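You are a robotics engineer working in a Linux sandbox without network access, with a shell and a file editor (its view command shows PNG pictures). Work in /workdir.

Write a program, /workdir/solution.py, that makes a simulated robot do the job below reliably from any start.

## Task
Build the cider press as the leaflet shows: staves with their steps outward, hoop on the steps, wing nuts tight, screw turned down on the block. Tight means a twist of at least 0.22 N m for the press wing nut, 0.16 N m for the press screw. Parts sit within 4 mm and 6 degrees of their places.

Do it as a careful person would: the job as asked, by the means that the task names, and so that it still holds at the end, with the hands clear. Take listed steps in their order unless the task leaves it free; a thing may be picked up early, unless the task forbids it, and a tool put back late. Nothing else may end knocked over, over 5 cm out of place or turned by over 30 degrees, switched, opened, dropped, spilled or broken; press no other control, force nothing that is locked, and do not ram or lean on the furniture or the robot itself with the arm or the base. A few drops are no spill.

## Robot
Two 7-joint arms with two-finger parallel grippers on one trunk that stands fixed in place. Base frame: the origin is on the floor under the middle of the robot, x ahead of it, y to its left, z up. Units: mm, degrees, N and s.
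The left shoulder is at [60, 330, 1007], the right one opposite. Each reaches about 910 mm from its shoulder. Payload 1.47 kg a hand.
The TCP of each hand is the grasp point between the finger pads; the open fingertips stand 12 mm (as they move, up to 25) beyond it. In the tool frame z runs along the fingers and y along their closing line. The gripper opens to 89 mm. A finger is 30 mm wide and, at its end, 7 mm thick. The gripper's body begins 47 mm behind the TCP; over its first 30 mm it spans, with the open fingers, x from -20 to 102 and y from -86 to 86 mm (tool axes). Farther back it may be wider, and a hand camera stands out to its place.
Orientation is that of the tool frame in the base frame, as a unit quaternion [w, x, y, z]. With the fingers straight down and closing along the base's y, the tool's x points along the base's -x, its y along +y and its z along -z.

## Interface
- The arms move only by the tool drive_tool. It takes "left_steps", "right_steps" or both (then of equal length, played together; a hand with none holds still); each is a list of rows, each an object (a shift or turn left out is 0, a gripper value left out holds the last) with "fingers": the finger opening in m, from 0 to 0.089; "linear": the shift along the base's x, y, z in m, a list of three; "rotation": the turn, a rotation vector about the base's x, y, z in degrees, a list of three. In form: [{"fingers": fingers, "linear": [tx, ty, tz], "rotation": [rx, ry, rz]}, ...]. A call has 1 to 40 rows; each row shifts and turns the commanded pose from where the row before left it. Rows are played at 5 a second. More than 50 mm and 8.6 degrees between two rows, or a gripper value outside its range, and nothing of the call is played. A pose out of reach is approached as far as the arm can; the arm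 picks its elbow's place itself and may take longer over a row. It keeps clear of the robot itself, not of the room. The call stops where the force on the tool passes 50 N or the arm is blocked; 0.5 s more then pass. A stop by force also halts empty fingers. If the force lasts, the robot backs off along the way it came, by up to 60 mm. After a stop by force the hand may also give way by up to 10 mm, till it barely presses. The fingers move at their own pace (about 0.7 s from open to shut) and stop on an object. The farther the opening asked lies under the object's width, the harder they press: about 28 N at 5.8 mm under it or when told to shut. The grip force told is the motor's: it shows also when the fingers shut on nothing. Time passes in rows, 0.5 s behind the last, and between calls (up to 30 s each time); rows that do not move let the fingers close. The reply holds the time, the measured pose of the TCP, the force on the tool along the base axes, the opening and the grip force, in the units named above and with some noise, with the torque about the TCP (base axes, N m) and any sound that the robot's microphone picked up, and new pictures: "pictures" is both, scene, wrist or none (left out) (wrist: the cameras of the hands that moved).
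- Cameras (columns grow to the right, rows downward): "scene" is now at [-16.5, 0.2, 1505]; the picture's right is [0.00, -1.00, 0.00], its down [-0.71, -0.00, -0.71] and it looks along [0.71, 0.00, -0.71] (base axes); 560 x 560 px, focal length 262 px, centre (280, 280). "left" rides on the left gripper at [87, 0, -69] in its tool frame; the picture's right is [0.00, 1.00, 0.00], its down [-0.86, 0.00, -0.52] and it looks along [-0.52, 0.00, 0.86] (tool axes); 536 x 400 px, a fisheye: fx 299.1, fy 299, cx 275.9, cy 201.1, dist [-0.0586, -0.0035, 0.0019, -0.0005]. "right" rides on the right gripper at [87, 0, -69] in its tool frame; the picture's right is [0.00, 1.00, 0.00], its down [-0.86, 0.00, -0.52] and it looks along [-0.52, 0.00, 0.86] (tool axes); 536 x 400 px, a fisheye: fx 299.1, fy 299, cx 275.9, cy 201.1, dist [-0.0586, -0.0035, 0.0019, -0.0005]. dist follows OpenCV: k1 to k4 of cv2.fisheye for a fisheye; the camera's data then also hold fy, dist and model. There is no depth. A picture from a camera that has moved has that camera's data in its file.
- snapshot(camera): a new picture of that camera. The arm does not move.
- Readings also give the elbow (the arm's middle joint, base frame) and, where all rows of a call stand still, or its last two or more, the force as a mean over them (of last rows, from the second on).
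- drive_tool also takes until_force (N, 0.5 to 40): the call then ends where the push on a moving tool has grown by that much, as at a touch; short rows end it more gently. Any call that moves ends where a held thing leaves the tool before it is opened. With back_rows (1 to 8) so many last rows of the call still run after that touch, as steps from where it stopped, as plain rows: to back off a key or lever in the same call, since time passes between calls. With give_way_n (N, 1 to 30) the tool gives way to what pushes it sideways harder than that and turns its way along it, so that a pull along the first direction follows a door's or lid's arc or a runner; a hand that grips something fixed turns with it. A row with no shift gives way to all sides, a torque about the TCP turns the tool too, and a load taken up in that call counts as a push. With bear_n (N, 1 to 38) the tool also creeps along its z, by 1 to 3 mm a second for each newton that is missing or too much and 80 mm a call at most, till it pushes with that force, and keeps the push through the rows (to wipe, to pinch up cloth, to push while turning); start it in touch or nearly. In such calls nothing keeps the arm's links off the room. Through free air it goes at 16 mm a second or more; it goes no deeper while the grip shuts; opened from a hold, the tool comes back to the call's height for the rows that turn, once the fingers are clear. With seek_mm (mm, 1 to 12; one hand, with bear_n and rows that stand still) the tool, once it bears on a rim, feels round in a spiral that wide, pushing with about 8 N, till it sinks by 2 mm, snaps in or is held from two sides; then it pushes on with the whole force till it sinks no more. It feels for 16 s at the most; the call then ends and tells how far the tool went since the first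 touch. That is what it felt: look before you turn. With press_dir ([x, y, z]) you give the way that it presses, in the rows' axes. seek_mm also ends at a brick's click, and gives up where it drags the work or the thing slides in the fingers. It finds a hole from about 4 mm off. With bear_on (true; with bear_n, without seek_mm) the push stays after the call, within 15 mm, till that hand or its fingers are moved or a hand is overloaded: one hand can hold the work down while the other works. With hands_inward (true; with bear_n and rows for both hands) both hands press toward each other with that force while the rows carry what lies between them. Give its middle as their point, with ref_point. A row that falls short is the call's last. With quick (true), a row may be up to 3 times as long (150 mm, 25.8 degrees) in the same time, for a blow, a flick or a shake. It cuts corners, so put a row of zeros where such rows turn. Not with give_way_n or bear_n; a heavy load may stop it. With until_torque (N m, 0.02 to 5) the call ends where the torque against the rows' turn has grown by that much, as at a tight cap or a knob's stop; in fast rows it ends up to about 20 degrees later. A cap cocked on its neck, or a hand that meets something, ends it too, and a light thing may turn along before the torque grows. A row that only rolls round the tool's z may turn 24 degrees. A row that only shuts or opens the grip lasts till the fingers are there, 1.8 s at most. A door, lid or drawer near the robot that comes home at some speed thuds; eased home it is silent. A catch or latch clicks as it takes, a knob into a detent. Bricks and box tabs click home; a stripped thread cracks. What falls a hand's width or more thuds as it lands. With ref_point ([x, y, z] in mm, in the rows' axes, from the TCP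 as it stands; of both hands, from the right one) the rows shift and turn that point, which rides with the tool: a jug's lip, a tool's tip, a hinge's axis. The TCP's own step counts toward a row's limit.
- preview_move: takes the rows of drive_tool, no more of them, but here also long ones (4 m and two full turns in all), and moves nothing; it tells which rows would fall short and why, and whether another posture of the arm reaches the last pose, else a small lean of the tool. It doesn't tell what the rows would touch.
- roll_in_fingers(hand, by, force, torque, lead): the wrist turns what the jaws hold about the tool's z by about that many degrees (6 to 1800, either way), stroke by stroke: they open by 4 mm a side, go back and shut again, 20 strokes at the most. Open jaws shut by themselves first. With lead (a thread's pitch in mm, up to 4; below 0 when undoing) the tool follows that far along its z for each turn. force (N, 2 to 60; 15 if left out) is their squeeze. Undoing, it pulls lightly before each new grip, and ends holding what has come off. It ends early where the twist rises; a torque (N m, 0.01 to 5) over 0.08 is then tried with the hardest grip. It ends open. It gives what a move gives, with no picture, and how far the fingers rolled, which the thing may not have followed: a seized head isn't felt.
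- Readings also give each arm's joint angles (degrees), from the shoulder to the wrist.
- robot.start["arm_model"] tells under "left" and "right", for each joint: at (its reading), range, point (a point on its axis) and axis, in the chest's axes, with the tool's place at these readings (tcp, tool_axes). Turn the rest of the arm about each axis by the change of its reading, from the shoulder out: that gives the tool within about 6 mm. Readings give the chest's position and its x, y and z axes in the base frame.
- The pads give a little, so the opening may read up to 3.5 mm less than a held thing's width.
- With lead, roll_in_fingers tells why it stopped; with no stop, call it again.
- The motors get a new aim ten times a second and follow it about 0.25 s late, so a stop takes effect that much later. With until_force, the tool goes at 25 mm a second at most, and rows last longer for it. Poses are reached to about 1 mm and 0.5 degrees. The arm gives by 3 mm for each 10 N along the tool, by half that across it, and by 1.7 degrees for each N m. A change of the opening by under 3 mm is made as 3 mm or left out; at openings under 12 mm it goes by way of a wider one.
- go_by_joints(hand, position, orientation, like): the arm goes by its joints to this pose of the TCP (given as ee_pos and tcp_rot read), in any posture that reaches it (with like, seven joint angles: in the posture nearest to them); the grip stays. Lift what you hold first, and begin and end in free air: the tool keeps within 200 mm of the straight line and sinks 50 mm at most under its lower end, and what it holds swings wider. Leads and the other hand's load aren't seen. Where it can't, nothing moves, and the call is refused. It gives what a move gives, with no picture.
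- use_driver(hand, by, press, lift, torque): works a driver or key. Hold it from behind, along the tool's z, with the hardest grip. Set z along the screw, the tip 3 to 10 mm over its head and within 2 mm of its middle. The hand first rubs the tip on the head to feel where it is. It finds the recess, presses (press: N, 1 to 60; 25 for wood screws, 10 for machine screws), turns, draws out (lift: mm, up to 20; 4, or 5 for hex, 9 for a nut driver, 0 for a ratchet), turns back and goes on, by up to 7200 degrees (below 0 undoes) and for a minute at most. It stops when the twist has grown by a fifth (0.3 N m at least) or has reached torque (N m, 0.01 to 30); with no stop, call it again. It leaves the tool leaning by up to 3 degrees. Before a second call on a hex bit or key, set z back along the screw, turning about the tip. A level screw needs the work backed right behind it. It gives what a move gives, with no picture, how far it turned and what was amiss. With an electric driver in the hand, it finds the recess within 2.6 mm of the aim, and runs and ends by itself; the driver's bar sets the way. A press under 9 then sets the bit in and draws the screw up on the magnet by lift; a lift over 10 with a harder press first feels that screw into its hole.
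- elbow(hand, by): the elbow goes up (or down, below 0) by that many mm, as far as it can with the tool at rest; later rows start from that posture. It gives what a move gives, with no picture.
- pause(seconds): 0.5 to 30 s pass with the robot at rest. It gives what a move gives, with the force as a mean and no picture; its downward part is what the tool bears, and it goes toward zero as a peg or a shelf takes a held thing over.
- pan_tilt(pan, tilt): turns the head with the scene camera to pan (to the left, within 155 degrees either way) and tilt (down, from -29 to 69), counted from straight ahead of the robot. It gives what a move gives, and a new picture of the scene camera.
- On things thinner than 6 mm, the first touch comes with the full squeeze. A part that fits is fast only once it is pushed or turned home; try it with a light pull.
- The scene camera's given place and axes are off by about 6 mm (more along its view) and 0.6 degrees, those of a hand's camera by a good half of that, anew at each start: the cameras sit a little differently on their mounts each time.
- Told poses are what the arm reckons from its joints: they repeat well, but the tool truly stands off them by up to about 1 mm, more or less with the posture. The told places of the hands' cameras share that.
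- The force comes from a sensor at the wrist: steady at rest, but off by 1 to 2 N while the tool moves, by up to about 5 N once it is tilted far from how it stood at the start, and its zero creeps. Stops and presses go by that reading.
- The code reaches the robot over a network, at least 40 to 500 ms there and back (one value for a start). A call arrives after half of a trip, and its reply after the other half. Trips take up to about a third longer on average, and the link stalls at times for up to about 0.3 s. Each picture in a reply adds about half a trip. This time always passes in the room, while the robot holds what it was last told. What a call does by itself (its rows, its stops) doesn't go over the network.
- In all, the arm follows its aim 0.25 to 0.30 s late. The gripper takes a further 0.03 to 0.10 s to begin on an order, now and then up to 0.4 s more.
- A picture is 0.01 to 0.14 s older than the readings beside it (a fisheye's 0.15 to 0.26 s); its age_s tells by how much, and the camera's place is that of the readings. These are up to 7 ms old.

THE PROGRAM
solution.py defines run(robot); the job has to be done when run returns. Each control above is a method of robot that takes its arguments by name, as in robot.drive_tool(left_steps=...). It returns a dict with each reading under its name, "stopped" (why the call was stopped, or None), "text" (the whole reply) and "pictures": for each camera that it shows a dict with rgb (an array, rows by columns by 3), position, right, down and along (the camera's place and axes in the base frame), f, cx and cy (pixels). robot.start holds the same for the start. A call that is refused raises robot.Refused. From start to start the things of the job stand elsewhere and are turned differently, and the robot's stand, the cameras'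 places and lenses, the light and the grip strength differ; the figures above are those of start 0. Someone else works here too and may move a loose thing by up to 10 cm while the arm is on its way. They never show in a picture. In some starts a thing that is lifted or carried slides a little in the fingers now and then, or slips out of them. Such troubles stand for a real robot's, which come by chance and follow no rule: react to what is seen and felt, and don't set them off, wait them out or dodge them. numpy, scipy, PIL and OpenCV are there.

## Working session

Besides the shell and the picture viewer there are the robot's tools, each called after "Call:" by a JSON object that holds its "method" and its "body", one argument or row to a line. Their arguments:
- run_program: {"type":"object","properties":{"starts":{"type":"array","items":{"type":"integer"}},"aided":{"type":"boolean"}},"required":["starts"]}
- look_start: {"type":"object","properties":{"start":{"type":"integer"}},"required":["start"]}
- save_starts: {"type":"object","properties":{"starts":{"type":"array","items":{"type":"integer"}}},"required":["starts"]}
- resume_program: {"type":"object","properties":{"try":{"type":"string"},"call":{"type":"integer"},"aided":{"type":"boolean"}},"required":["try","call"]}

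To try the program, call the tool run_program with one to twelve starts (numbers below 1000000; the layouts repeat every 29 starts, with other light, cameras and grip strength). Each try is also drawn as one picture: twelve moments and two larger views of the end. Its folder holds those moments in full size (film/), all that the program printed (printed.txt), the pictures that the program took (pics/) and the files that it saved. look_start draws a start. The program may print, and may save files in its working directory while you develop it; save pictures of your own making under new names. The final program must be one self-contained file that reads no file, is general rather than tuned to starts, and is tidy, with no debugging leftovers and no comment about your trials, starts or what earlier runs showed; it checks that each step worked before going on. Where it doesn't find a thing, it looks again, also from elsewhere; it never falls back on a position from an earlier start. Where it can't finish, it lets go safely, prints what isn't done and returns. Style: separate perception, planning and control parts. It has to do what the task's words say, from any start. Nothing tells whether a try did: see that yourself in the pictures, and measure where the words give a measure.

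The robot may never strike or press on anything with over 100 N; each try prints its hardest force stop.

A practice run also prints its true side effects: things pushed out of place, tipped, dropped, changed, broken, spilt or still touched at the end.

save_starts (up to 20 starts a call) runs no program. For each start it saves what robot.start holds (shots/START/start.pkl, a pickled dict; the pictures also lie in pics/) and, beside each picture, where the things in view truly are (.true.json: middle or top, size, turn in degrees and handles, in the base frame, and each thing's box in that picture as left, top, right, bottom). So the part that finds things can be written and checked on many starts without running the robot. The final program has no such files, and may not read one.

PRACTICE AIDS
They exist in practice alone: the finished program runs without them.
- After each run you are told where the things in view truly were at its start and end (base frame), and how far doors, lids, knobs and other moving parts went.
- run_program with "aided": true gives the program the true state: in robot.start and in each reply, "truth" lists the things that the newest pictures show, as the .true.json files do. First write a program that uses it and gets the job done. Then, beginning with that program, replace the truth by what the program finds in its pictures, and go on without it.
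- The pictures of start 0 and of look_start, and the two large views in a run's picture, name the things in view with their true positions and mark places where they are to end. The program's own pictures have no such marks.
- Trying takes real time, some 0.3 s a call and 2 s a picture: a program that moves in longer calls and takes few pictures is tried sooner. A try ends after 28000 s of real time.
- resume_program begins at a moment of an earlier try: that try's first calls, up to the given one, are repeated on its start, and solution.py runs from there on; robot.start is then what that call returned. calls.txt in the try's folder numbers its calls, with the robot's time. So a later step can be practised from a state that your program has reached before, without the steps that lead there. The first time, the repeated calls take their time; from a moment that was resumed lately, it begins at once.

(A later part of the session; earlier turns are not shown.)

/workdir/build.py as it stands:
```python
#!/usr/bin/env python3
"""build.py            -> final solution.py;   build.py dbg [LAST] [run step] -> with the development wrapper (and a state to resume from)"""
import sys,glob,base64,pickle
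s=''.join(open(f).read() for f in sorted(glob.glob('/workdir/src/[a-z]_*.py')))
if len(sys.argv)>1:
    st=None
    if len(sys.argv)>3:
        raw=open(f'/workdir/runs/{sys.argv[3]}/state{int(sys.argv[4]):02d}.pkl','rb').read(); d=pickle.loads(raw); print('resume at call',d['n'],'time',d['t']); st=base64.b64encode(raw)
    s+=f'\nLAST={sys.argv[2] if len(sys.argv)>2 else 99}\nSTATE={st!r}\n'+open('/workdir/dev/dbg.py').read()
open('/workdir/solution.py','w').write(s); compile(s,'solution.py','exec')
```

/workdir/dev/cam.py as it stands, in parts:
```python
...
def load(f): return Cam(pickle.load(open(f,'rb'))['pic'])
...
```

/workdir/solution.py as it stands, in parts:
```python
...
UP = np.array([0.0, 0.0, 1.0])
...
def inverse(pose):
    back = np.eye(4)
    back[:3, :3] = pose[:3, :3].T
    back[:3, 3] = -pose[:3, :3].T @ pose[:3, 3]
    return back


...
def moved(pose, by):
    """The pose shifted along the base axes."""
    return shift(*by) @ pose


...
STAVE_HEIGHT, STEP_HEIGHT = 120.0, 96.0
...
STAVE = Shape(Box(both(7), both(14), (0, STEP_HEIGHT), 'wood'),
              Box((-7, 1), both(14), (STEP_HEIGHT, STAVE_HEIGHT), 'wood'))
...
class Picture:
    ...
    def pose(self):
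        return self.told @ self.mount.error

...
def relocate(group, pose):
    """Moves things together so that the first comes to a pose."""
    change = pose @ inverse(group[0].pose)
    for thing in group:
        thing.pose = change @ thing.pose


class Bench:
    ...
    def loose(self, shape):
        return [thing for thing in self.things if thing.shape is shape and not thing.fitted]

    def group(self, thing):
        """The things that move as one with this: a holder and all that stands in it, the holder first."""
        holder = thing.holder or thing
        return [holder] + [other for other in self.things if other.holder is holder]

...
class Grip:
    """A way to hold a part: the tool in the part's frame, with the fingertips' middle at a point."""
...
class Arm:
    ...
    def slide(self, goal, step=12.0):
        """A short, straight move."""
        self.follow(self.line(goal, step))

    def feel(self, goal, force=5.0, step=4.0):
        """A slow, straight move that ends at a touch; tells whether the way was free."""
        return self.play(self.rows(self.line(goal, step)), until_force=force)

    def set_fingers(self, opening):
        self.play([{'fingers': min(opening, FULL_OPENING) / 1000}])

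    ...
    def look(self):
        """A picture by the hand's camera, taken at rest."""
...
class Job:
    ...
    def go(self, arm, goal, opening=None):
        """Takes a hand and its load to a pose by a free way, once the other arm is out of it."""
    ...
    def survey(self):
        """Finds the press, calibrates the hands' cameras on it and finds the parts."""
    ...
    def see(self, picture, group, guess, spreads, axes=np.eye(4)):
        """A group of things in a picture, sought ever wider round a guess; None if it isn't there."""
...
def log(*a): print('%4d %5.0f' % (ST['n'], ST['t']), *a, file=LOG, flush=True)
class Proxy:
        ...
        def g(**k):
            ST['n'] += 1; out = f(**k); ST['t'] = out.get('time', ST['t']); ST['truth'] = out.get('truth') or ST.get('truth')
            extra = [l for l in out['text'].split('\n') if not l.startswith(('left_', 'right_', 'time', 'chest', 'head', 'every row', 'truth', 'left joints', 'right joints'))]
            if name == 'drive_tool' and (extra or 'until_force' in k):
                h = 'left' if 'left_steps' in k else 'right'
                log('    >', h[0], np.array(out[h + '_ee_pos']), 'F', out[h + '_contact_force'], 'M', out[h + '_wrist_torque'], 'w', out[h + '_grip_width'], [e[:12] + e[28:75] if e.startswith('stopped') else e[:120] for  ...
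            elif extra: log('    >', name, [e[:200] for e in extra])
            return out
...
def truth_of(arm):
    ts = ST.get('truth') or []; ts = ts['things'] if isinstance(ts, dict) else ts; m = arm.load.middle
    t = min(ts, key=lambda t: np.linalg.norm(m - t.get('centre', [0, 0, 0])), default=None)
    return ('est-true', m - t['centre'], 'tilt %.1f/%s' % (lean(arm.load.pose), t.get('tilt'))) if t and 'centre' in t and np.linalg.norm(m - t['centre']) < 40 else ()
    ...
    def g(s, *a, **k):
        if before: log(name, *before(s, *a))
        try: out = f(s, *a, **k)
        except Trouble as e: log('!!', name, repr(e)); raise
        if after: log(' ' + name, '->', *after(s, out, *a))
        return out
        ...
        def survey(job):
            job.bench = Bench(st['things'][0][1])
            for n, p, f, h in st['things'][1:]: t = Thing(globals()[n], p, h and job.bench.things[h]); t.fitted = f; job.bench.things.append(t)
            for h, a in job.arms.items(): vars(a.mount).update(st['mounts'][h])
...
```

```bash
cd /workdir && cat > dev/x1.py <<'E'

def build(job):
    job.survey(); arm = job.arms['left']; out = []
    staves = sorted([t for t in job.bench.loose(STAVE) if t.pose[1, 3] > 0], key=lambda t: t.pose[0, 3])
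    for n in range(22):
        if not staves: break
        thing = staves[0]; holder = thing.holder; home = thing.pose.copy()
        grip = Grip([-3, 0, STAVE_HEIGHT - 36], 90, 17, 14, 26); grip = Grip([0, 0, STAVE_HEIGHT - 40], 180, 17, 28, 42) if 1 else grip
        tool = home @ grip.pose
        try:
            if np.linalg.norm(arm.pose[:3, 3] - tool[:3, 3]) > 30:
                job.go(arm, moved(tool, 55 * UP), 42)
                p = arm.look(); g = job.bench.group(thing); s = job.see(p, g, g[0].pose, ((1.5, 1.5, 0.5, 0.1, 0.1, 1),))
                if s: relocate(g, s.pose)
                home = thing.pose.copy(); tool = home @ grip.pose
            arm.slide(tool); arm.set_fingers(0); arm.load = thing; arm.held = inverse(grip.pose); t0 = ST['t']; stage = 'lift'
            arm.slide(moved(tool, 30 * UP), 6); stage = 'up'
            arm.slide(moved(tool, 130 * UP), 20); stage = 'side'
            arm.slide(moved(tool, (30, 130, 130)), 20); arm.slide(moved(tool, 130 * UP), 20); stage = 'down'
            arm.slide(moved(tool, 30 * UP), 20); p = arm.look(); thing.pose = p.tool @ arm.held; tr = truth_of(arm); log('cycle', n, *tr)
            dz = tr[1][2]
            if abs(dz) > 2 or np.linalg.norm(tr[1][:2]) > 2.5: out.append((n, 'slid', tr[1].round().tolist(), tr[2][-2:]))
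            arm.feel(moved(tool, -1 * UP), 5, 6); arm.set_fingers(42); arm.load = None; thing.pose = home
        except Dropped:
            out.append((n, 'DROP', stage, round(ST['t'] - t0, 1), (arm.pose - tool)[:3, 3].round().tolist())); arm.load = None; staves.pop(0); job.bench.things.remove(thing); arm.set_fingers(42); arm.slide(moved(tool, 130 * UP), 20)
        except Trouble as e:
            out.append((n, str(e))); break
    print(n, out)
Job.build = build
E
./build.py dbg && cat dev/x1.py >> solution.py
```

```text
(no output)
```

Call:
{"method": "run_program", "body": {
  "starts": [2,3,4,5],
  "aided": true
}}

```text
start 2: the program ran to its end; ended at 434 s after 256 calls; force stops 0; side effects: none; picture: runs/020_start2/film.png
truly, at the start (base frame, mm): oak stave middle [546.0, 299.0, 806.0], turned -95.0 degrees; oak stave middle [592.0, 295.0, 806.0], turned -95.0 degrees; oak stave middle [638.0, 291.0, 806.0], turned -95.0 degrees; oak stave middle [541.0, 247.0, 806.0], turned -95.0 degrees; oak stave middle [587.0, 243.0, 806.0], turned -95.0 degrees; oak stave middle [633.0, 239.0, 806.0], turned -95.0 degrees; oak stave middle [593.0, -214.0, 806.0], turned -96.0 degrees; oak stave middle [639.0, -219.0, 806.0], turned -96.0 degrees; oak stave middle [685.0, -223.0, 806.0], turned -96.0 degrees; oak stave middle [588.0, -266.0, 806.0], turned -96.0 degrees; oak stave middle [634.0, -270.0, 806.0], turned -96.0 degrees; oak stave middle [680.0, -275.0, 806.0], turned -96.0 degrees; basket hoop middle [760.0, 316.0, 751.0], turned -93.0 degrees; pressing block middle [806.0, -237.0, 805.0], turned -90.0 degrees; crossbeam middle [577.0, -10.0, 753.0], turned -98.0 degrees; brass collar middle [576.0, 405.0, 744.0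], turned -73.0 degrees
truly, at the end (base frame, mm): oak stave middle [557.0, 384.0, 806.0], turned -131.0 degrees; oak stave middle [592.0, 354.0, 806.0], turned -132.0 degrees; oak stave middle [626.0, 323.0, 806.0], turned -133.0 degrees; oak stave middle [544.0, 246.0, 800.0], turned -95.0 degrees; oak stave middle [564.0, 309.0, 806.0], turned -131.0 degrees; oak stave middle [592.0, 284.0, 806.0], turned -132.0 degrees; oak stave middle [593.0, -214.0, 806.0], turned -96.0 degrees; oak stave middle [639.0, -219.0, 806.0], turned -96.0 degrees; oak stave middle [685.0, -223.0, 806.0], turned -96.0 degrees; oak stave middle [588.0, -266.0, 806.0], turned -96.0 degrees; oak stave middle [634.0, -270.0, 806.0], turned -96.0 degrees; oak stave middle [680.0, -275.0, 806.0], turned -96.0 degrees; basket hoop middle [760.0, 316.0, 751.0], turned -93.0 degrees; pressing block middle [806.0, -237.0, 805.0], turned -90.0 degrees; crossbeam middle [577.0, -10.0, 753.0], turned -98.0 degrees; brass collar middle [556.0, -368.0, 744.0], turned -107.0 degrees
21 [(6, 'slid', [-2.0, 1.0, 10.0], '/0'), (7, 'slid', [3.0, 1.0, 4.0], '/1'), (8, 'slid', [1.0, 1.0, 4.0], '/1'), (9, 'slid', [1.0, 1.0, 4.0], '/1'), (10, 'slid', [1.0, 1.0, 5.0], '/1'), (11, 'slid', [1.0, 0.0, 4.0], '/1'), (12, 'slid', [1.0, 1.0, 4.0], '/1'), (13, 'slid', [1.0, 1.0, 4.0], '/1'), (14, 'slid', [1.0, 0.0, 5.0], '/0'), (15, 'slid', [0.0, 1.0, 4.0], '/0'), (16, 'slid', [1.0, 1.0, 4.0], '/0'), (17, 'slid', [1.0, 1.0, 4.0], '/0'), (18, 'slid', [1.0, 1.0, 5.0], '/1'), (19, 'slid', [-0.0, 1.0, 5.0], '/1'), (20, 'slid', [-1.0, 1.0, 5.0], '/0'), (21, 'slid', [-3.0, 1.0, 4.0], '/1')]
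end

start 3: the program ran to its end; ended at 465 s after 256 calls; force stops 0; side effects: none; picture: runs/020_start3/film.png
truly, at the start (base frame, mm): oak stave middle [578.0, 295.0, 806.0], turned -91.0 degrees; oak stave middle [624.0, 294.0, 806.0], turned -91.0 degrees; oak stave middle [670.0, 294.0, 806.0], turned -91.0 degrees; oak stave middle [577.0, 243.0, 806.0], turned -91.0 degrees; oak stave middle [623.0, 242.0, 806.0], turned -91.0 degrees; oak stave middle [669.0, 242.0, 806.0], turned -91.0 degrees; oak stave middle [599.0, -211.0, 806.0], turned -95.0 degrees; oak stave middle [645.0, -215.0, 806.0], turned -95.0 degrees; oak stave middle [691.0, -219.0, 806.0], turned -95.0 degrees; oak stave middle [595.0, -263.0, 806.0], turned -95.0 degrees; oak stave middle [641.0, -267.0, 806.0], turned -95.0 degrees; oak stave middle [686.0, -271.0, 806.0], turned -95.0 degrees; basket hoop middle [846.0, 342.0, 751.0], turned -91.0 degrees; pressing block middle [805.0, -254.0, 805.0], turned -79.0 degrees; crossbeam middle [592.0, 39.0, 753.0], turned -93.0 degrees; brass collar middle [576.0, 379.0, 744.0], turned -87.0 degrees
truly, at the end (base frame, mm): oak stave middle [584.0, 356.0, 806.0], turned -117.0 degrees; oak stave middle [624.0, 335.0, 806.0], turned -118.0 degrees; oak stave middle [665.0, 313.0, 806.0], turned -119.0 degrees; oak stave middle [580.0, 245.0, 800.0], turned -91.0 degrees; oak stave middle [600.0, 289.0, 806.0], turned -117.0 degrees; oak stave middle [640.0, 268.0, 806.0], turned -119.0 degrees; oak stave middle [599.0, -211.0, 806.0], turned -95.0 degrees; oak stave middle [645.0, -215.0, 806.0], turned -95.0 degrees; oak stave middle [691.0, -219.0, 806.0], turned -95.0 degrees; oak stave middle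 [595.0, -263.0, 806.0], turned -95.0 degrees; oak stave middle [641.0, -267.0, 806.0], turned -95.0 degrees; oak stave middle [686.0, -271.0, 806.0], turned -95.0 degrees; basket hoop middle [846.0, 342.0, 751.0], turned -91.0 degrees; pressing block middle [805.0, -254.0, 805.0], turned -79.0 degrees; crossbeam middle [592.0, 39.0, 753.0], turned -93.0 degrees; brass collar middle [585.0, 402.0, 744.0], turned -94.0 degrees
21 [(1, 'slid', [-1.0, -0.0, 30.0], '/0'), (2, 'slid', [1.0, -0.0, 6.0], '/1'), (3, 'slid', [1.0, -1.0, 13.0], '/0'), (4, 'slid', [1.0, -0.0, 6.0], '/0'), (5, 'slid', [1.0, -1.0, 6.0], '/1'), (6, 'slid', [2.0, 0.0, 11.0], '/0'), (7, 'slid', [2.0, -0.0, 6.0], '/0'), (8, 'slid', [2.0, -0.0, 6.0], '/0'), (9, 'slid', [1.0, -1.0, 6.0], '/1'), (10, 'slid', [0.0, 0.0, 5.0], '/0'), (11, 'slid', [-1.0, 0.0, 7.0], '/0'), (12, 'slid', [-1.0, -1.0, 7.0], '/0'), (13, 'slid', [-2.0, -0.0, 6.0], '/1'), (14, 'slid', [-2.0, -1.0, 10.0], '/1'), (15, 'slid', [-2.0, -1.0, 6.0], '/1'), (16, 'slid', [-1.0, -1.0, 6.0], '/1'), (17, 'slid', [-1.0, -1.0, 6.0], '/0'), (18, 'slid', [-1.0, 0.0, 7.0], '/0'), (19, 'slid', [-2.0, -1.0, 6.0], '/1'), (20, 'slid', [-4.0, -1.0, 5.0], '/1'), (21, 'slid', [-4.0, -0.0, 6.0], '/1')]
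end

start 4: the program ran to its end; ended at 433 s after 256 calls; force stops 0; side effects: none; picture: runs/020_start4/film.png
truly, at the start (base frame, mm): oak stave middle [575.0, 274.0, 806.0], turned -85.0 degrees; oak stave middle [621.0, 279.0, 806.0], turned -85.0 degrees; oak stave middle [667.0, 283.0, 806.0], turned -85.0 degrees; oak stave middle [580.0, 223.0, 806.0], turned -85.0 degrees; oak stave middle [626.0, 227.0, 806.0], turned -85.0 degrees; oak stave middle [671.0, 231.0, 806.0], turned -85.0 degrees; oak stave middle [590.0, -198.0, 806.0], turned -94.0 degrees; oak stave middle [636.0, -201.0, 806.0], turned -94.0 degrees; oak stave middle [682.0, -204.0, 806.0], turned -94.0 degrees; oak stave middle [587.0, -250.0, 806.0], turned -94.0 degrees; oak stave middle [633.0, -253.0, 806.0], turned -94.0 degrees; oak stave middle [679.0, -256.0, 806.0], turned -94.0 degrees; basket hoop middle [795.0, 297.0, 751.0], turned -90.0 degrees; pressing block middle [819.0, -245.0, 805.0], turned -90.0 degrees; crossbeam middle [569.0, 20.0, 753.0], turned -77.0 degrees; brass collar middle [669.0, 440.0, 744.0], turned -57.0 degrees
truly, at the end (base frame, mm): oak stave middle [573.0, 276.0, 806.0], turned -85.0 degrees; oak stave middle [619.0, 279.0, 806.0], turned -85.0 degrees; oak stave middle [665.0, 283.0, 806.0], turned -85.0 degrees; oak stave middle [578.0, 223.0, 806.0], turned -85.0 degrees; oak stave middle [624.0, 227.0, 806.0], turned -85.0 degrees; oak stave middle [670.0, 231.0, 806.0], turned -85.0 degrees; oak stave middle [590.0, -198.0, 806.0], turned -94.0 degrees; oak stave middle [636.0, -201.0, 806.0], turned -94.0 degrees; oak stave middle [682.0, -204.0, 806.0], turned -94.0 degrees; oak stave middle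 [587.0, -250.0, 806.0], turned -94.0 degrees; oak stave middle [633.0, -253.0, 806.0], turned -94.0 degrees; oak stave middle [679.0, -256.0, 806.0], turned -94.0 degrees; basket hoop middle [795.0, 297.0, 751.0], turned -90.0 degrees; pressing block middle [819.0, -245.0, 805.0], turned -90.0 degrees; crossbeam middle [569.0, 20.0, 753.0], turned -77.0 degrees; brass collar middle [669.0, 440.0, 744.0], turned -57.0 degrees
21 [(0, 'slid', [-1.0, -0.0, -3.0], '/1'), (1, 'slid', [-3.0, -1.0, -2.0], '/1'), (2, 'slid', [-2.0, 0.0, -2.0], '/0'), (3, 'slid', [-4.0, 0.0, -2.0], '/0'), (4, 'slid', [-3.0, -0.0, -1.0], '/0'), (5, 'slid', [-4.0, -0.0, -4.0], '/1'), (6, 'slid', [-2.0, -0.0, -2.0], '/0'), (7, 'slid', [-3.0, 0.0, -2.0], '/0'), (8, 'slid', [-3.0, -0.0, -2.0], '/0'), (9, 'slid', [-3.0, 0.0, -2.0], '/1'), (10, 'slid', [-2.0, -0.0, 28.0], '/0'), (11, 'slid', [-1.0, 1.0, 6.0], '/0'), (13, 'slid', [0.0, -0.0, -2.0], '/0'), (14, 'slid', [1.0, 0.0, -2.0], '/0'), (15, 'slid', [0.0, 1.0, 8.0], '/1'), (16, 'slid', [-0.0, 0.0, -2.0], '/0'), (17, 'slid', [-1.0, -0.0, 9.0], '/1'), (19, 'slid', [0.0, -0.0, -2.0], '/0'), (20, 'slid', [-0.0, 0.0, -3.0], '/1'), (21, 'slid', [-0.0, -0.0, -3.0], '/1')]
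end

start 5: the program ran to its end; ended at 554 s after 255 calls; force stops 0; side effects: cider stave on the floor; picture: runs/020_start5/film.png
truly, at the start (base frame, mm): oak stave middle [546.0, 287.0, 806.0], turned -82.0 degrees; oak stave middle [592.0, 293.0, 806.0], turned -82.0 degrees; oak stave middle [637.0, 300.0, 806.0], turned -82.0 degrees; oak stave middle [554.0, 235.0, 806.0], turned -82.0 degrees; oak stave middle [599.0, 242.0, 806.0], turned -82.0 degrees; oak stave middle [645.0, 249.0, 806.0], turned -82.0 degrees; oak stave middle [572.0, -191.0, 806.0], turned -112.0 degrees; oak stave middle [615.0, -208.0, 806.0], turned -112.0 degrees; oak stave middle [658.0, -226.0, 806.0], turned -112.0 degrees; oak stave middle [553.0, -239.0, 806.0], turned -112.0 degrees; oak stave middle [595.0, -256.0, 806.0], turned -112.0 degrees; oak stave middle [638.0, -274.0, 806.0], turned -112.0 degrees; basket hoop middle [853.0, 333.0, 751.0], turned -70.0 degrees; pressing block middle [775.0, -220.0, 805.0], turned -86.0 degrees; crossbeam middle [562.0, 21.0, 753.0], turned -93.0 degrees; brass collar middle [681.0, 438.0, 744.0], turned -108.0 degrees
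truly, at the end (base frame, mm): oak stave middle [124.0, 448.0, 7.0], turned -170.0 degrees; oak stave middle [589.0, 294.0, 806.0], turned -82.0 degrees; oak stave middle [635.0, 300.0, 806.0], turned -82.0 degrees; oak stave middle [550.0, 236.0, 806.0], turned -82.0 degrees; oak stave middle [597.0, 242.0, 806.0], turned -82.0 degrees; oak stave middle [643.0, 249.0, 806.0], turned -82.0 degrees; oak stave middle [572.0, -191.0, 806.0], turned -112.0 degrees; oak stave middle [615.0, -208.0, 806.0], turned -112.0 degrees; oak stave middle [658.0, -226.0, 806.0], turned -112.0 degrees; oak stave middle [553.0, -239.0, 806.0], turned -112.0 degrees; oak stave middle [595.0, -256.0, 806.0], turned -112.0 degrees; oak stave middle [638.0, -274.0, 806.0], turned -112.0 degrees; basket hoop middle [853.0, 333.0, 751.0], turned -70.0 degrees; pressing block middle [775.0, -220.0, 805.0], turned -86.0 degrees; crossbeam middle [562.0, 21.0, 753.0], turned -93.0 degrees; brass collar middle [681.0, 438.0, 744.0], turned -108.0 degrees
21 [(1, 'slid', [0.0, 1.0, 11.0], '/2'), (2, 'slid', [3.0, 1.0, -1.0], '/0'), (5, 'slid', [1.0, 0.0, -2.0], '/1'), (9, 'DROP', 'up', 4.4, [0.0, -0.0, 110.0]), (12, 'slid', [-1.0, 0.0, 2.0], '/0')]
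end
```

```bash
cd /workdir
ls runs/019_start3/pics | head -8; ls runs/019_start3/pics | wc -l; ls runs/019_start3/o0*.pkl | sed -n 1,12p | xargs -n1 basename | tr '\n' ' '; f=$(ls runs/019_start3/pics/*true.json | sed -n 20p); echo $f; head -c 400 $f
```

```text
000_left.json
000_left.png
000_right.json
000_right.png
000_scene.json
000_scene.png
007_left.json
007_left.png
144
o0037_STAVE_2.pkl o0037_x_1.pkl o0048_PRESS_6.pkl o0048_STAVE_3.pkl o0048_STAVE_4.pkl o0048_STAVE_5.pkl o0064_STAVE_7.pkl o0070_STAVE_9.pkl o0070_x_8.pkl o0080_STAVE_10.pkl o0080_STAVE_11.pkl o0080_STAVE_12.pkl ls: cannot access 'runs/019_start3/pics/*true.json': No such file or directory
```

```bash
cd /workdir && wc -l src/*.py && ls dev runs
```

```text
  250 src/a_geometry.py
   86 src/b_shapes.py
  249 src/c_camera.py
   54 src/d_calibrate.py
  101 src/e_search.py
  114 src/f_bench.py
  367 src/g_planning.py
  107 src/h_control.py
  348 src/i_job.py
 1676 total
dev:
bench0.pkl
bench3.pkl
bench5.pkl
bench8.pkl
cal.pkl
cal004.npy
cam.py
dbg.py
e1.py
e10.py
e11.py
e12.py
e13.py
e2.py
e3.py
e4.py
e5.py
e6.py
e7.py
e8.py
e9.py
kin.py
l.sh
lib0.py
lib1.py
m.py
meas.py
mont.py
pv.py
s.py
sub.py
t1.py
t10.py
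t11.py
t12.py
t13.py
t14.py
t2.py
t3.py
t4.py
t5.py
t6.py
t7.py
t8.py
t9.py
x1.py

runs:
002_start1
003_start1
004_start1
005_start1
006_start1
007_start1
008_start1
009_start1
010_start1
011_start1
012_start1
013_start1
014_start1
015_start0
015_start2
015_start3
015_start4
015_start5
015_start6
015_start7
015_start8
016_start1
017_start0
017_start1
017_start3
017_start5
018_start0
018_start1
018_start3
018_start5
019_start0
019_start1
019_start2
019_start3
019_start4
019_start5
020_start2
020_start3
020_start4
020_start5
```

```bash
cd /workdir && cat src/a_geometry.py src/b_shapes.py
```

```text
"""Build the cider press: staves, hoop, block, crossbeam, collars, wing nuts and screw.

The file has five parts: geometry, the shapes of the parts, perception, planning and control.
Lengths are in mm, angles in degrees, and a pose is a 4 x 4 matrix in the robot's base frame.
"""
import copy
import functools
import itertools

import cv2
import numpy as np
from scipy.ndimage import distance_transform_edt
from scipy.spatial.transform import Rotation

# ======================================================================================
# Geometry
# ======================================================================================

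UP = np.array([0.0, 0.0, 1.0])


def shift(x=0.0, y=0.0, z=0.0):
    pose = np.eye(4)
    pose[:3, 3] = x, y, z
    return pose


def spin(x=0.0, y=0.0, z=0.0):
    """The turn by a rotation vector in degrees."""
    pose = np.eye(4)
    pose[:3, :3] = cv2.Rodrigues(np.radians([x, y, z], dtype=float))[0]
    return pose


def inverse(pose):
    back = np.eye(4)
    back[:3, :3] = pose[:3, :3].T
    back[:3, 3] = -pose[:3, :3].T @ pose[:3, 3]
    return back


def carry(pose, points):
    return np.asarray(points, float) @ pose[:3, :3].T + pose[:3, 3]


def moved(pose, by):
    """The pose shifted along the base axes."""
    return shift(*by) @ pose


def level_with(pose, other):
    """The pose at the height of another."""
    return moved(pose, (other[2, 3] - pose[2, 3]) * UP)


def nudged(pose, step, about=None):
    """The pose shifted by step[:3] and turned by step[3:] about a point, along the base axes."""
    about = pose[:3, 3] if about is None else np.asarray(about, float)
    return shift(*(about + step[:3])) @ spin(*step[3:]) @ shift(*-about) @ pose


def turn_between(a, b):
    """Rotation vector, in base axes, that takes the axes of pose a to those of pose b."""
    return Rotation.from_matrix(b[:3, :3] @ a[:3, :3].T).as_rotvec(degrees=True)


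def blend(a, b, share):
    return nudged(a, share * np.r_[b[:3, 3] - a[:3, 3], turn_between(a, b)])


def heading(pose):
    return np.degrees(np.arctan2(pose[1, 0], pose[0, 0]))


def lean(pose):
    """Angle between the pose's z axis and the vertical."""
    return np.degrees(np.arccos(np.clip(pose[2, 2], -1, 1)))


def wrap(angle, period=360):
    return (angle + period / 2) % period - period / 2


def toward(angle):
    return np.array([np.cos(np.radians(angle)), np.sin(np.radians(angle)), 0.0])


def spaced(half, step):
    """Middles of equal pieces, about one step long, of the stretch from -half to half."""
    count = max(1, int(round(2 * half / step)))
    return ((np.arange(count) + 0.5) / count * 2 - 1) * half


class Box:
    """A cuboid between given limits along the axes of the frame `at`."""

    def __init__(self, x, y, z, stuff, at=np.eye(4)):
        limits = np.array([x, y, z], float)
        self.half = np.abs(limits[:, 1] - limits[:, 0]) / 2
        self.pose = at @ shift(*limits.mean(1))
        self.stuff = stuff

    def distance(self, points):
        over = np.abs(points) - self.half
        return np.linalg.norm(np.maximum(over, 0), axis=-1) + np.minimum(over.max(-1), 0)

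    def hit(self, eye, rays):
        """How far along each ray the body begins (infinite for a miss)."""
        rays = np.where(np.abs(rays) < 1e-9, 1e-9, rays)
        a, b = (-self.half - eye) / rays, (self.half - eye) / rays
        near, far = np.minimum(a, b).max(-1), np.maximum(a, b).min(-1)
        return np.where((near < far) & (near > 0), near, np.inf)

    def edges(self, eye, step):
        """Points on the edges, with the edges' directions."""
        points, along = [], []
        for axis in range(3):
            run = spaced(self.half[axis], step)
            for signs in itertools.product((-1, 1), repeat=2):
                corner = np.insert(np.array(signs, float), axis, 0) * self.half
                points.append(corner + np.outer(run, np.eye(3)[axis]))
                along.append(np.tile(np.eye(3)[axis], (len(run), 1)))
        return np.vstack(points), np.vstack(along)

    def skin(self, step):
        axes = [np.linspace(-h, h, int(2 * h / step) + 2) for h in self.half]
        grid = np.stack(np.meshgrid(*axes), -1).reshape(-1, 3)
        return grid[self.distance(grid) > -1e-6]


class Tube:
    """A cylinder, with or without a bore, along the z axis of the frame `at`."""

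    def __init__(self, radius, z, stuff, bore=0.0, at=np.eye(4)):
        self.radius, self.bore, self.stuff = radius, bore, stuff
        self.half = np.array([radius, radius, abs(z[1] - z[0]) / 2])
        self.pose = at @ shift(z=np.mean(z))

    def distance(self, points):
        r = np.hypot(points[..., 0], points[..., 1])
        side = np.maximum(r - self.radius, self.bore - r) if self.bore else r - self.radius
        end = np.abs(points[..., 2]) - self.half[2]
        return np.hypot(np.maximum(side, 0), np.maximum(end, 0)) + np.minimum(np.maximum(side, end), 0)

    def hit(self, eye, rays):
        rise = np.where(np.abs(rays[:, 2]) < 1e-9, 1e-9, rays[:, 2])
        far = (np.sign(eye[2]) * self.half[2] - eye[2]) / rise
        r = np.linalg.norm(eye[:2] + far[:, None] * rays[:, :2], axis=1)
        near = np.where((far > 0) & (r <= self.radius) & (r >= self.bore), far, np.inf)
        a, b = (rays[:, :2] ** 2).sum(1) + 1e-12, rays[:, :2] @ eye[:2]
        for radius, sign in ((self.radius, -1), (self.bore, 1)):
            root = b * b - a * (eye[:2] @ eye[:2] - radius ** 2)
            far = (-b + sign * np.sqrt(np.maximum(root, 0))) / a
            on_wall = (root > 0) & (far > 0) & (np.abs(eye[2] + far * rise) <= self.half[2])
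            near = np.where(on_wall, np.minimum(near, far), near)
        return near

    def circle(self, radius, step):
        angle = np.pi * spaced(1, min(step / (np.pi * radius), 0.1))
        return np.column_stack([np.cos(angle), np.sin(angle), 0 * angle])

    def edges(self, eye, step):
        """Points on the rims and on the two outlines as seen from the eye."""
        points, along = [], []
        for radius in filter(None, (self.radius, self.bore)):
            ring = self.circle(radius, step)
            for z in (-self.half[2], self.half[2]):
                points.append(radius * ring + z * UP)
                along.append(np.cross(UP, ring))
        away = np.hypot(eye[0], eye[1])
        if away > 1.5 * self.radius:
            run = spaced(self.half[2], step)
            for sign in (-1, 1):
                angle = np.degrees(np.arctan2(eye[1], eye[0]) + sign * np.arccos(self.radius / away))
                points.append(self.radius * toward(angle) + np.outer(run, UP))
                along.append(np.tile(UP, (len(run), 1)))
        return np.vstack(points), np.vstack(along)

    def skin(self, step):
        levels = np.linspace(-self.half[2], self.half[2], int(2 * self.half[2] / step) + 2)
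        points = [self.radius * self.circle(self.radius, step) + z * UP for z in levels]
        for radius in np.arange(self.bore or step / 2, self.radius, step):
            points += [radius * self.circle(radius, step) + z * UP for z in levels[[0, -1]]]
        return np.vstack(points)


class Shape:
    """A rigid body made of boxes and tubes.

    Of a plain one a camera sees only the outline. A turn about z by the period leaves it as it was.
    """

    def __init__(self, *pieces, plain=False, period=360):
        self.pieces, self.plain, self.period = pieces, plain, period
        self.into = [inverse(piece.pose) for piece in pieces]
        corners = np.array([carry(piece.pose, piece.half * list(itertools.product((-1, 1), repeat=3))) for piece in pieces])
        self.lows, self.highs = corners.min(1), corners.max(1)
        self.middle, self.extent = (self.highs.max(0) + self.lows.min(0)) / 2, (self.highs.max(0) - self.lows.min(0)) / 2
        self.size = np.linalg.norm(corners - self.middle, axis=-1).max()
        self.skins = {}

    def skin(self, step=6.0):
        """Points all over the surface, about one step apart, and up to twice that on large pieces."""
        if step not in self.skins:
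            points = np.vstack([carry(piece.pose, piece.skin(step * np.clip(np.median(piece.half) / 15, 1, 2)))
                                for piece in self.pieces])
            self.skins[step] = points[self.distance(points) > -1]
        return self.skins[step]

    def gap(self, points, far):
        """Distance to the nearest of the points, or `far` if none is nearer."""
        points = points[(np.abs(points - self.middle) < self.extent + max(far, 0)).all(1)]
        if len(points):
            apart = np.maximum(points.min(0) - self.highs, self.lows - points.max(0)).max(1)
            for k in np.argsort(apart):
                if apart[k] < max(far, 0):
                    far = min(far, self.pieces[k].distance(carry(self.into[k], points)).min())
        return far

    def placed(self, pose):
        """The pieces, set at a pose, to build a larger shape from."""
        pieces = [copy.copy(piece) for piece in self.pieces]
        for piece in pieces:
            piece.pose = pose @ piece.pose
        return pieces

    def distance(self, points):
        return np.min([piece.distance(carry(into, points)) for piece, into in zip(self.pieces, self.into)], axis=0)

    def hit(self, eye, rays):
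        """Distance to the body along each of the unit rays, and what it is made of there."""
        depth, stuff = np.full(len(rays), np.inf), np.full(len(rays), '', object)
        to_middle = self.middle - eye
        close = np.flatnonzero(to_middle @ to_middle - (rays @ to_middle) ** 2 < self.size ** 2)
        if len(close):
            each = np.array([piece.hit(carry(into, eye), rays[close] @ into[:3, :3].T)
                             for piece, into in zip(self.pieces, self.into)])
            depth[close] = each.min(0)
            stuff[close] = np.array([piece.stuff for piece in self.pieces], object)[each.argmin(0)]
        return depth, stuff

    def edges(self, eye, step):
        """Points and directions of the edges; pieces of no stuff take up room but show none."""
        points, along = [], []
        for piece, into in zip(self.pieces, self.into):
            if piece.stuff:
                p, d = piece.edges(carry(into, eye), step)
                points.append(carry(piece.pose, p))
                along.append(d @ piece.pose[:3, :3].T)
        return np.vstack(points), np.vstack(along)


# ======================================================================================
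# Shapes: each part has its origin in the middle of its underside, with z up
# ======================================================================================

def both(half):
    return -half, half


ROUND = 1       # the period of a shape that is alike all round
TRAY, SLOT_FLOOR, SLOT_RING = 40.0, 20.0, 70.0
POST_SPAN, SHOULDER, POST_TOP = 122.0, 190.0, 242.0
STAVE_HEIGHT, STEP_HEIGHT = 120.0, 96.0

PRESS = Shape(
    Box(both(99), both(144), (0, 19), 'red'),
    Tube(92, (19, TRAY - 0.1), None),
    Box((-119, -88), both(12), (25, TRAY), None),
    *[Box((62.35, 77.65), both(14.6), (TRAY - 0.2, TRAY), 'dark', spin(z=a)) for a in range(0, 360, 30)],
    *[Tube(radius, z, stuff, at=shift(y=side * POST_SPAN)) for side in (-1, 1)
      for radius, z, stuff in ((8.5, (19, SHOULDER), None), (5, (SHOULDER, POST_TOP), 'steel'))], period=180)
STAVE = Shape(Box(both(7), both(14), (0, STEP_HEIGHT), 'wood'),
              Box((-7, 1), both(14), (STEP_HEIGHT, STAVE_HEIGHT), 'wood'))
RACK = Shape(Box(both(68), both(54), (0, 20), 'wood'))
HOOP = Shape(Tube(77, (0, 22), 'dark', bore=73.6),
             Box(both(6.6), (76, 102), (1, 22), 'dark'), Box(both(6.6), (-102, -76), (1, 22), 'dark'), period=180)
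BLOCK = Shape(Tube(59, (0, 16), 'wood'), Tube(18, (16, 126), 'wood'), Tube(13.8, (126, 130), 'steel'), period=ROUND)
BEAM = Shape(Box(both(17.9), both(142), (0, 26), 'red'),
             Tube(12.9, (25.9, 26.1), 'brass', bore=6.9), Tube(6.9, (25.9, 26.1), 'dark'),
             *[Tube(5.8, (25.9, 26.1), 'dark', at=shift(y=side * POST_SPAN)) for side in (-1, 1)], period=180)
COLLAR = Shape(Tube(13, (0, 8), 'brass', bore=5.6), period=ROUND)
NUT = Shape(Tube(9, (0, 10), 'steel', bore=5.3),
            Box((8.8, 19), both(1.9), (4, 23.6), 'steel'), Box((-19, -8.8), both(1.9), (4, 23.6), 'steel'),
            period=180)
SCREW = Shape(Tube(5.9, (0, 87), 'steel'), Tube(10.9, (87, 105), 'dark'),
              Tube(6.4, both(35.7), 'dark', at=shift(z=96) @ spin(y=90)), period=180)
STAND = Shape(Tube(30, (0, 5.3), 'wood'), Tube(18, (5.3, 42), 'wood'), period=ROUND)
LEAFLET = Shape(Box((0, 2), both(210), (0, 301), 'print', spin(y=28.8)), Box((0, 191), both(210), (0, 2), 'print'))

IN_RACK = [(STAVE, shift(x, y, 6)) for x in (46, 0, -46) for y in (-26, 26)]
IN_STAND = [(SCREW, shift(z=9))]
FULL_RACK = Shape(*RACK.pieces, *[piece for shape, at in IN_RACK for piece in shape.placed(at)])
FULL_STAND = Shape(*STAND.pieces, *[piece for shape, at in IN_STAND for piece in shape.placed(at)], period=180)
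CONTENTS = {FULL_RACK: (RACK, IN_RACK), FULL_STAND: (STAND, IN_STAND)}


def fingertip(opening):
    """How far the fingertips stand beyond the TCP; they swing on links of 55 mm."""
    return np.sqrt(55 ** 2 - (opening / 2 - 9) ** 2) - 29.9


def gripper(opening):
    """The hand in the tool frame."""
    return gripper_in_whole_mm(round(opening))


@functools.lru_cache(maxsize=None)
def gripper_in_whole_mm(opening):
    gap, tip = opening / 2, fingertip(opening)
    pieces = [Box((-22, 28), both(44), (-95, -47), None), Box((-33, 36), both(15), (-155, -85), None),
              Box((-55, -26), both(17.5), (-118, -83), None), Box((28, 73), both(6), (-130, -90), None),
              Tube(55, (-280, -155), None)]
    for side in (-1, 1):
        pieces += [Tube(27, (-85, -47), None, at=shift(2, side * 24)), Tube(35, (-155, -85), None, at=shift(1, side * 14)),
                   Box(both(15), (side * gap, side * (gap + 7)), (tip - 45, tip), 'dark'),
                   Box(both(15), (side * (gap + 2), side * (gap + 13)), (tip - 50, tip - 12), None),
                   Box(both(16), (side * (gap + 2), side * (gap + 30)), (tip - 72, tip - 40), None),
                   Box(both(9), (side * 20, side * (56 + gap * 0.67)), (-75, -34), None)]
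    return Shape(*pieces)


def fingers(opening):
    """The ends of the two fingers, as the hand's camera sees them."""
    gap, tip = opening / 2, fingertip(opening)
    pieces = [Box(both(20), both(90), (-90, tip - 38), None)]
    for side in (-1, 1):
        pieces += [Box((-15, 13), (side * gap, side * (gap + 2)), (tip - 36, tip - 1.9), 'dark'),
                   Box(both(15), (side * (gap + 2), side * (gap + 7.5)), (tip - 15, tip - 2.2), 'dark'),
                   Box(both(15), (side * (gap + 2), side * (gap + 12)), (tip - 38, tip - 15), None)]
    return Shape(*pieces, plain=True)


@functools.lru_cache(maxsize=None)
def whole_hand(opening):
    return Shape(*gripper(opening).pieces, Box((73, 105), both(15), (-95, -65), None))
```

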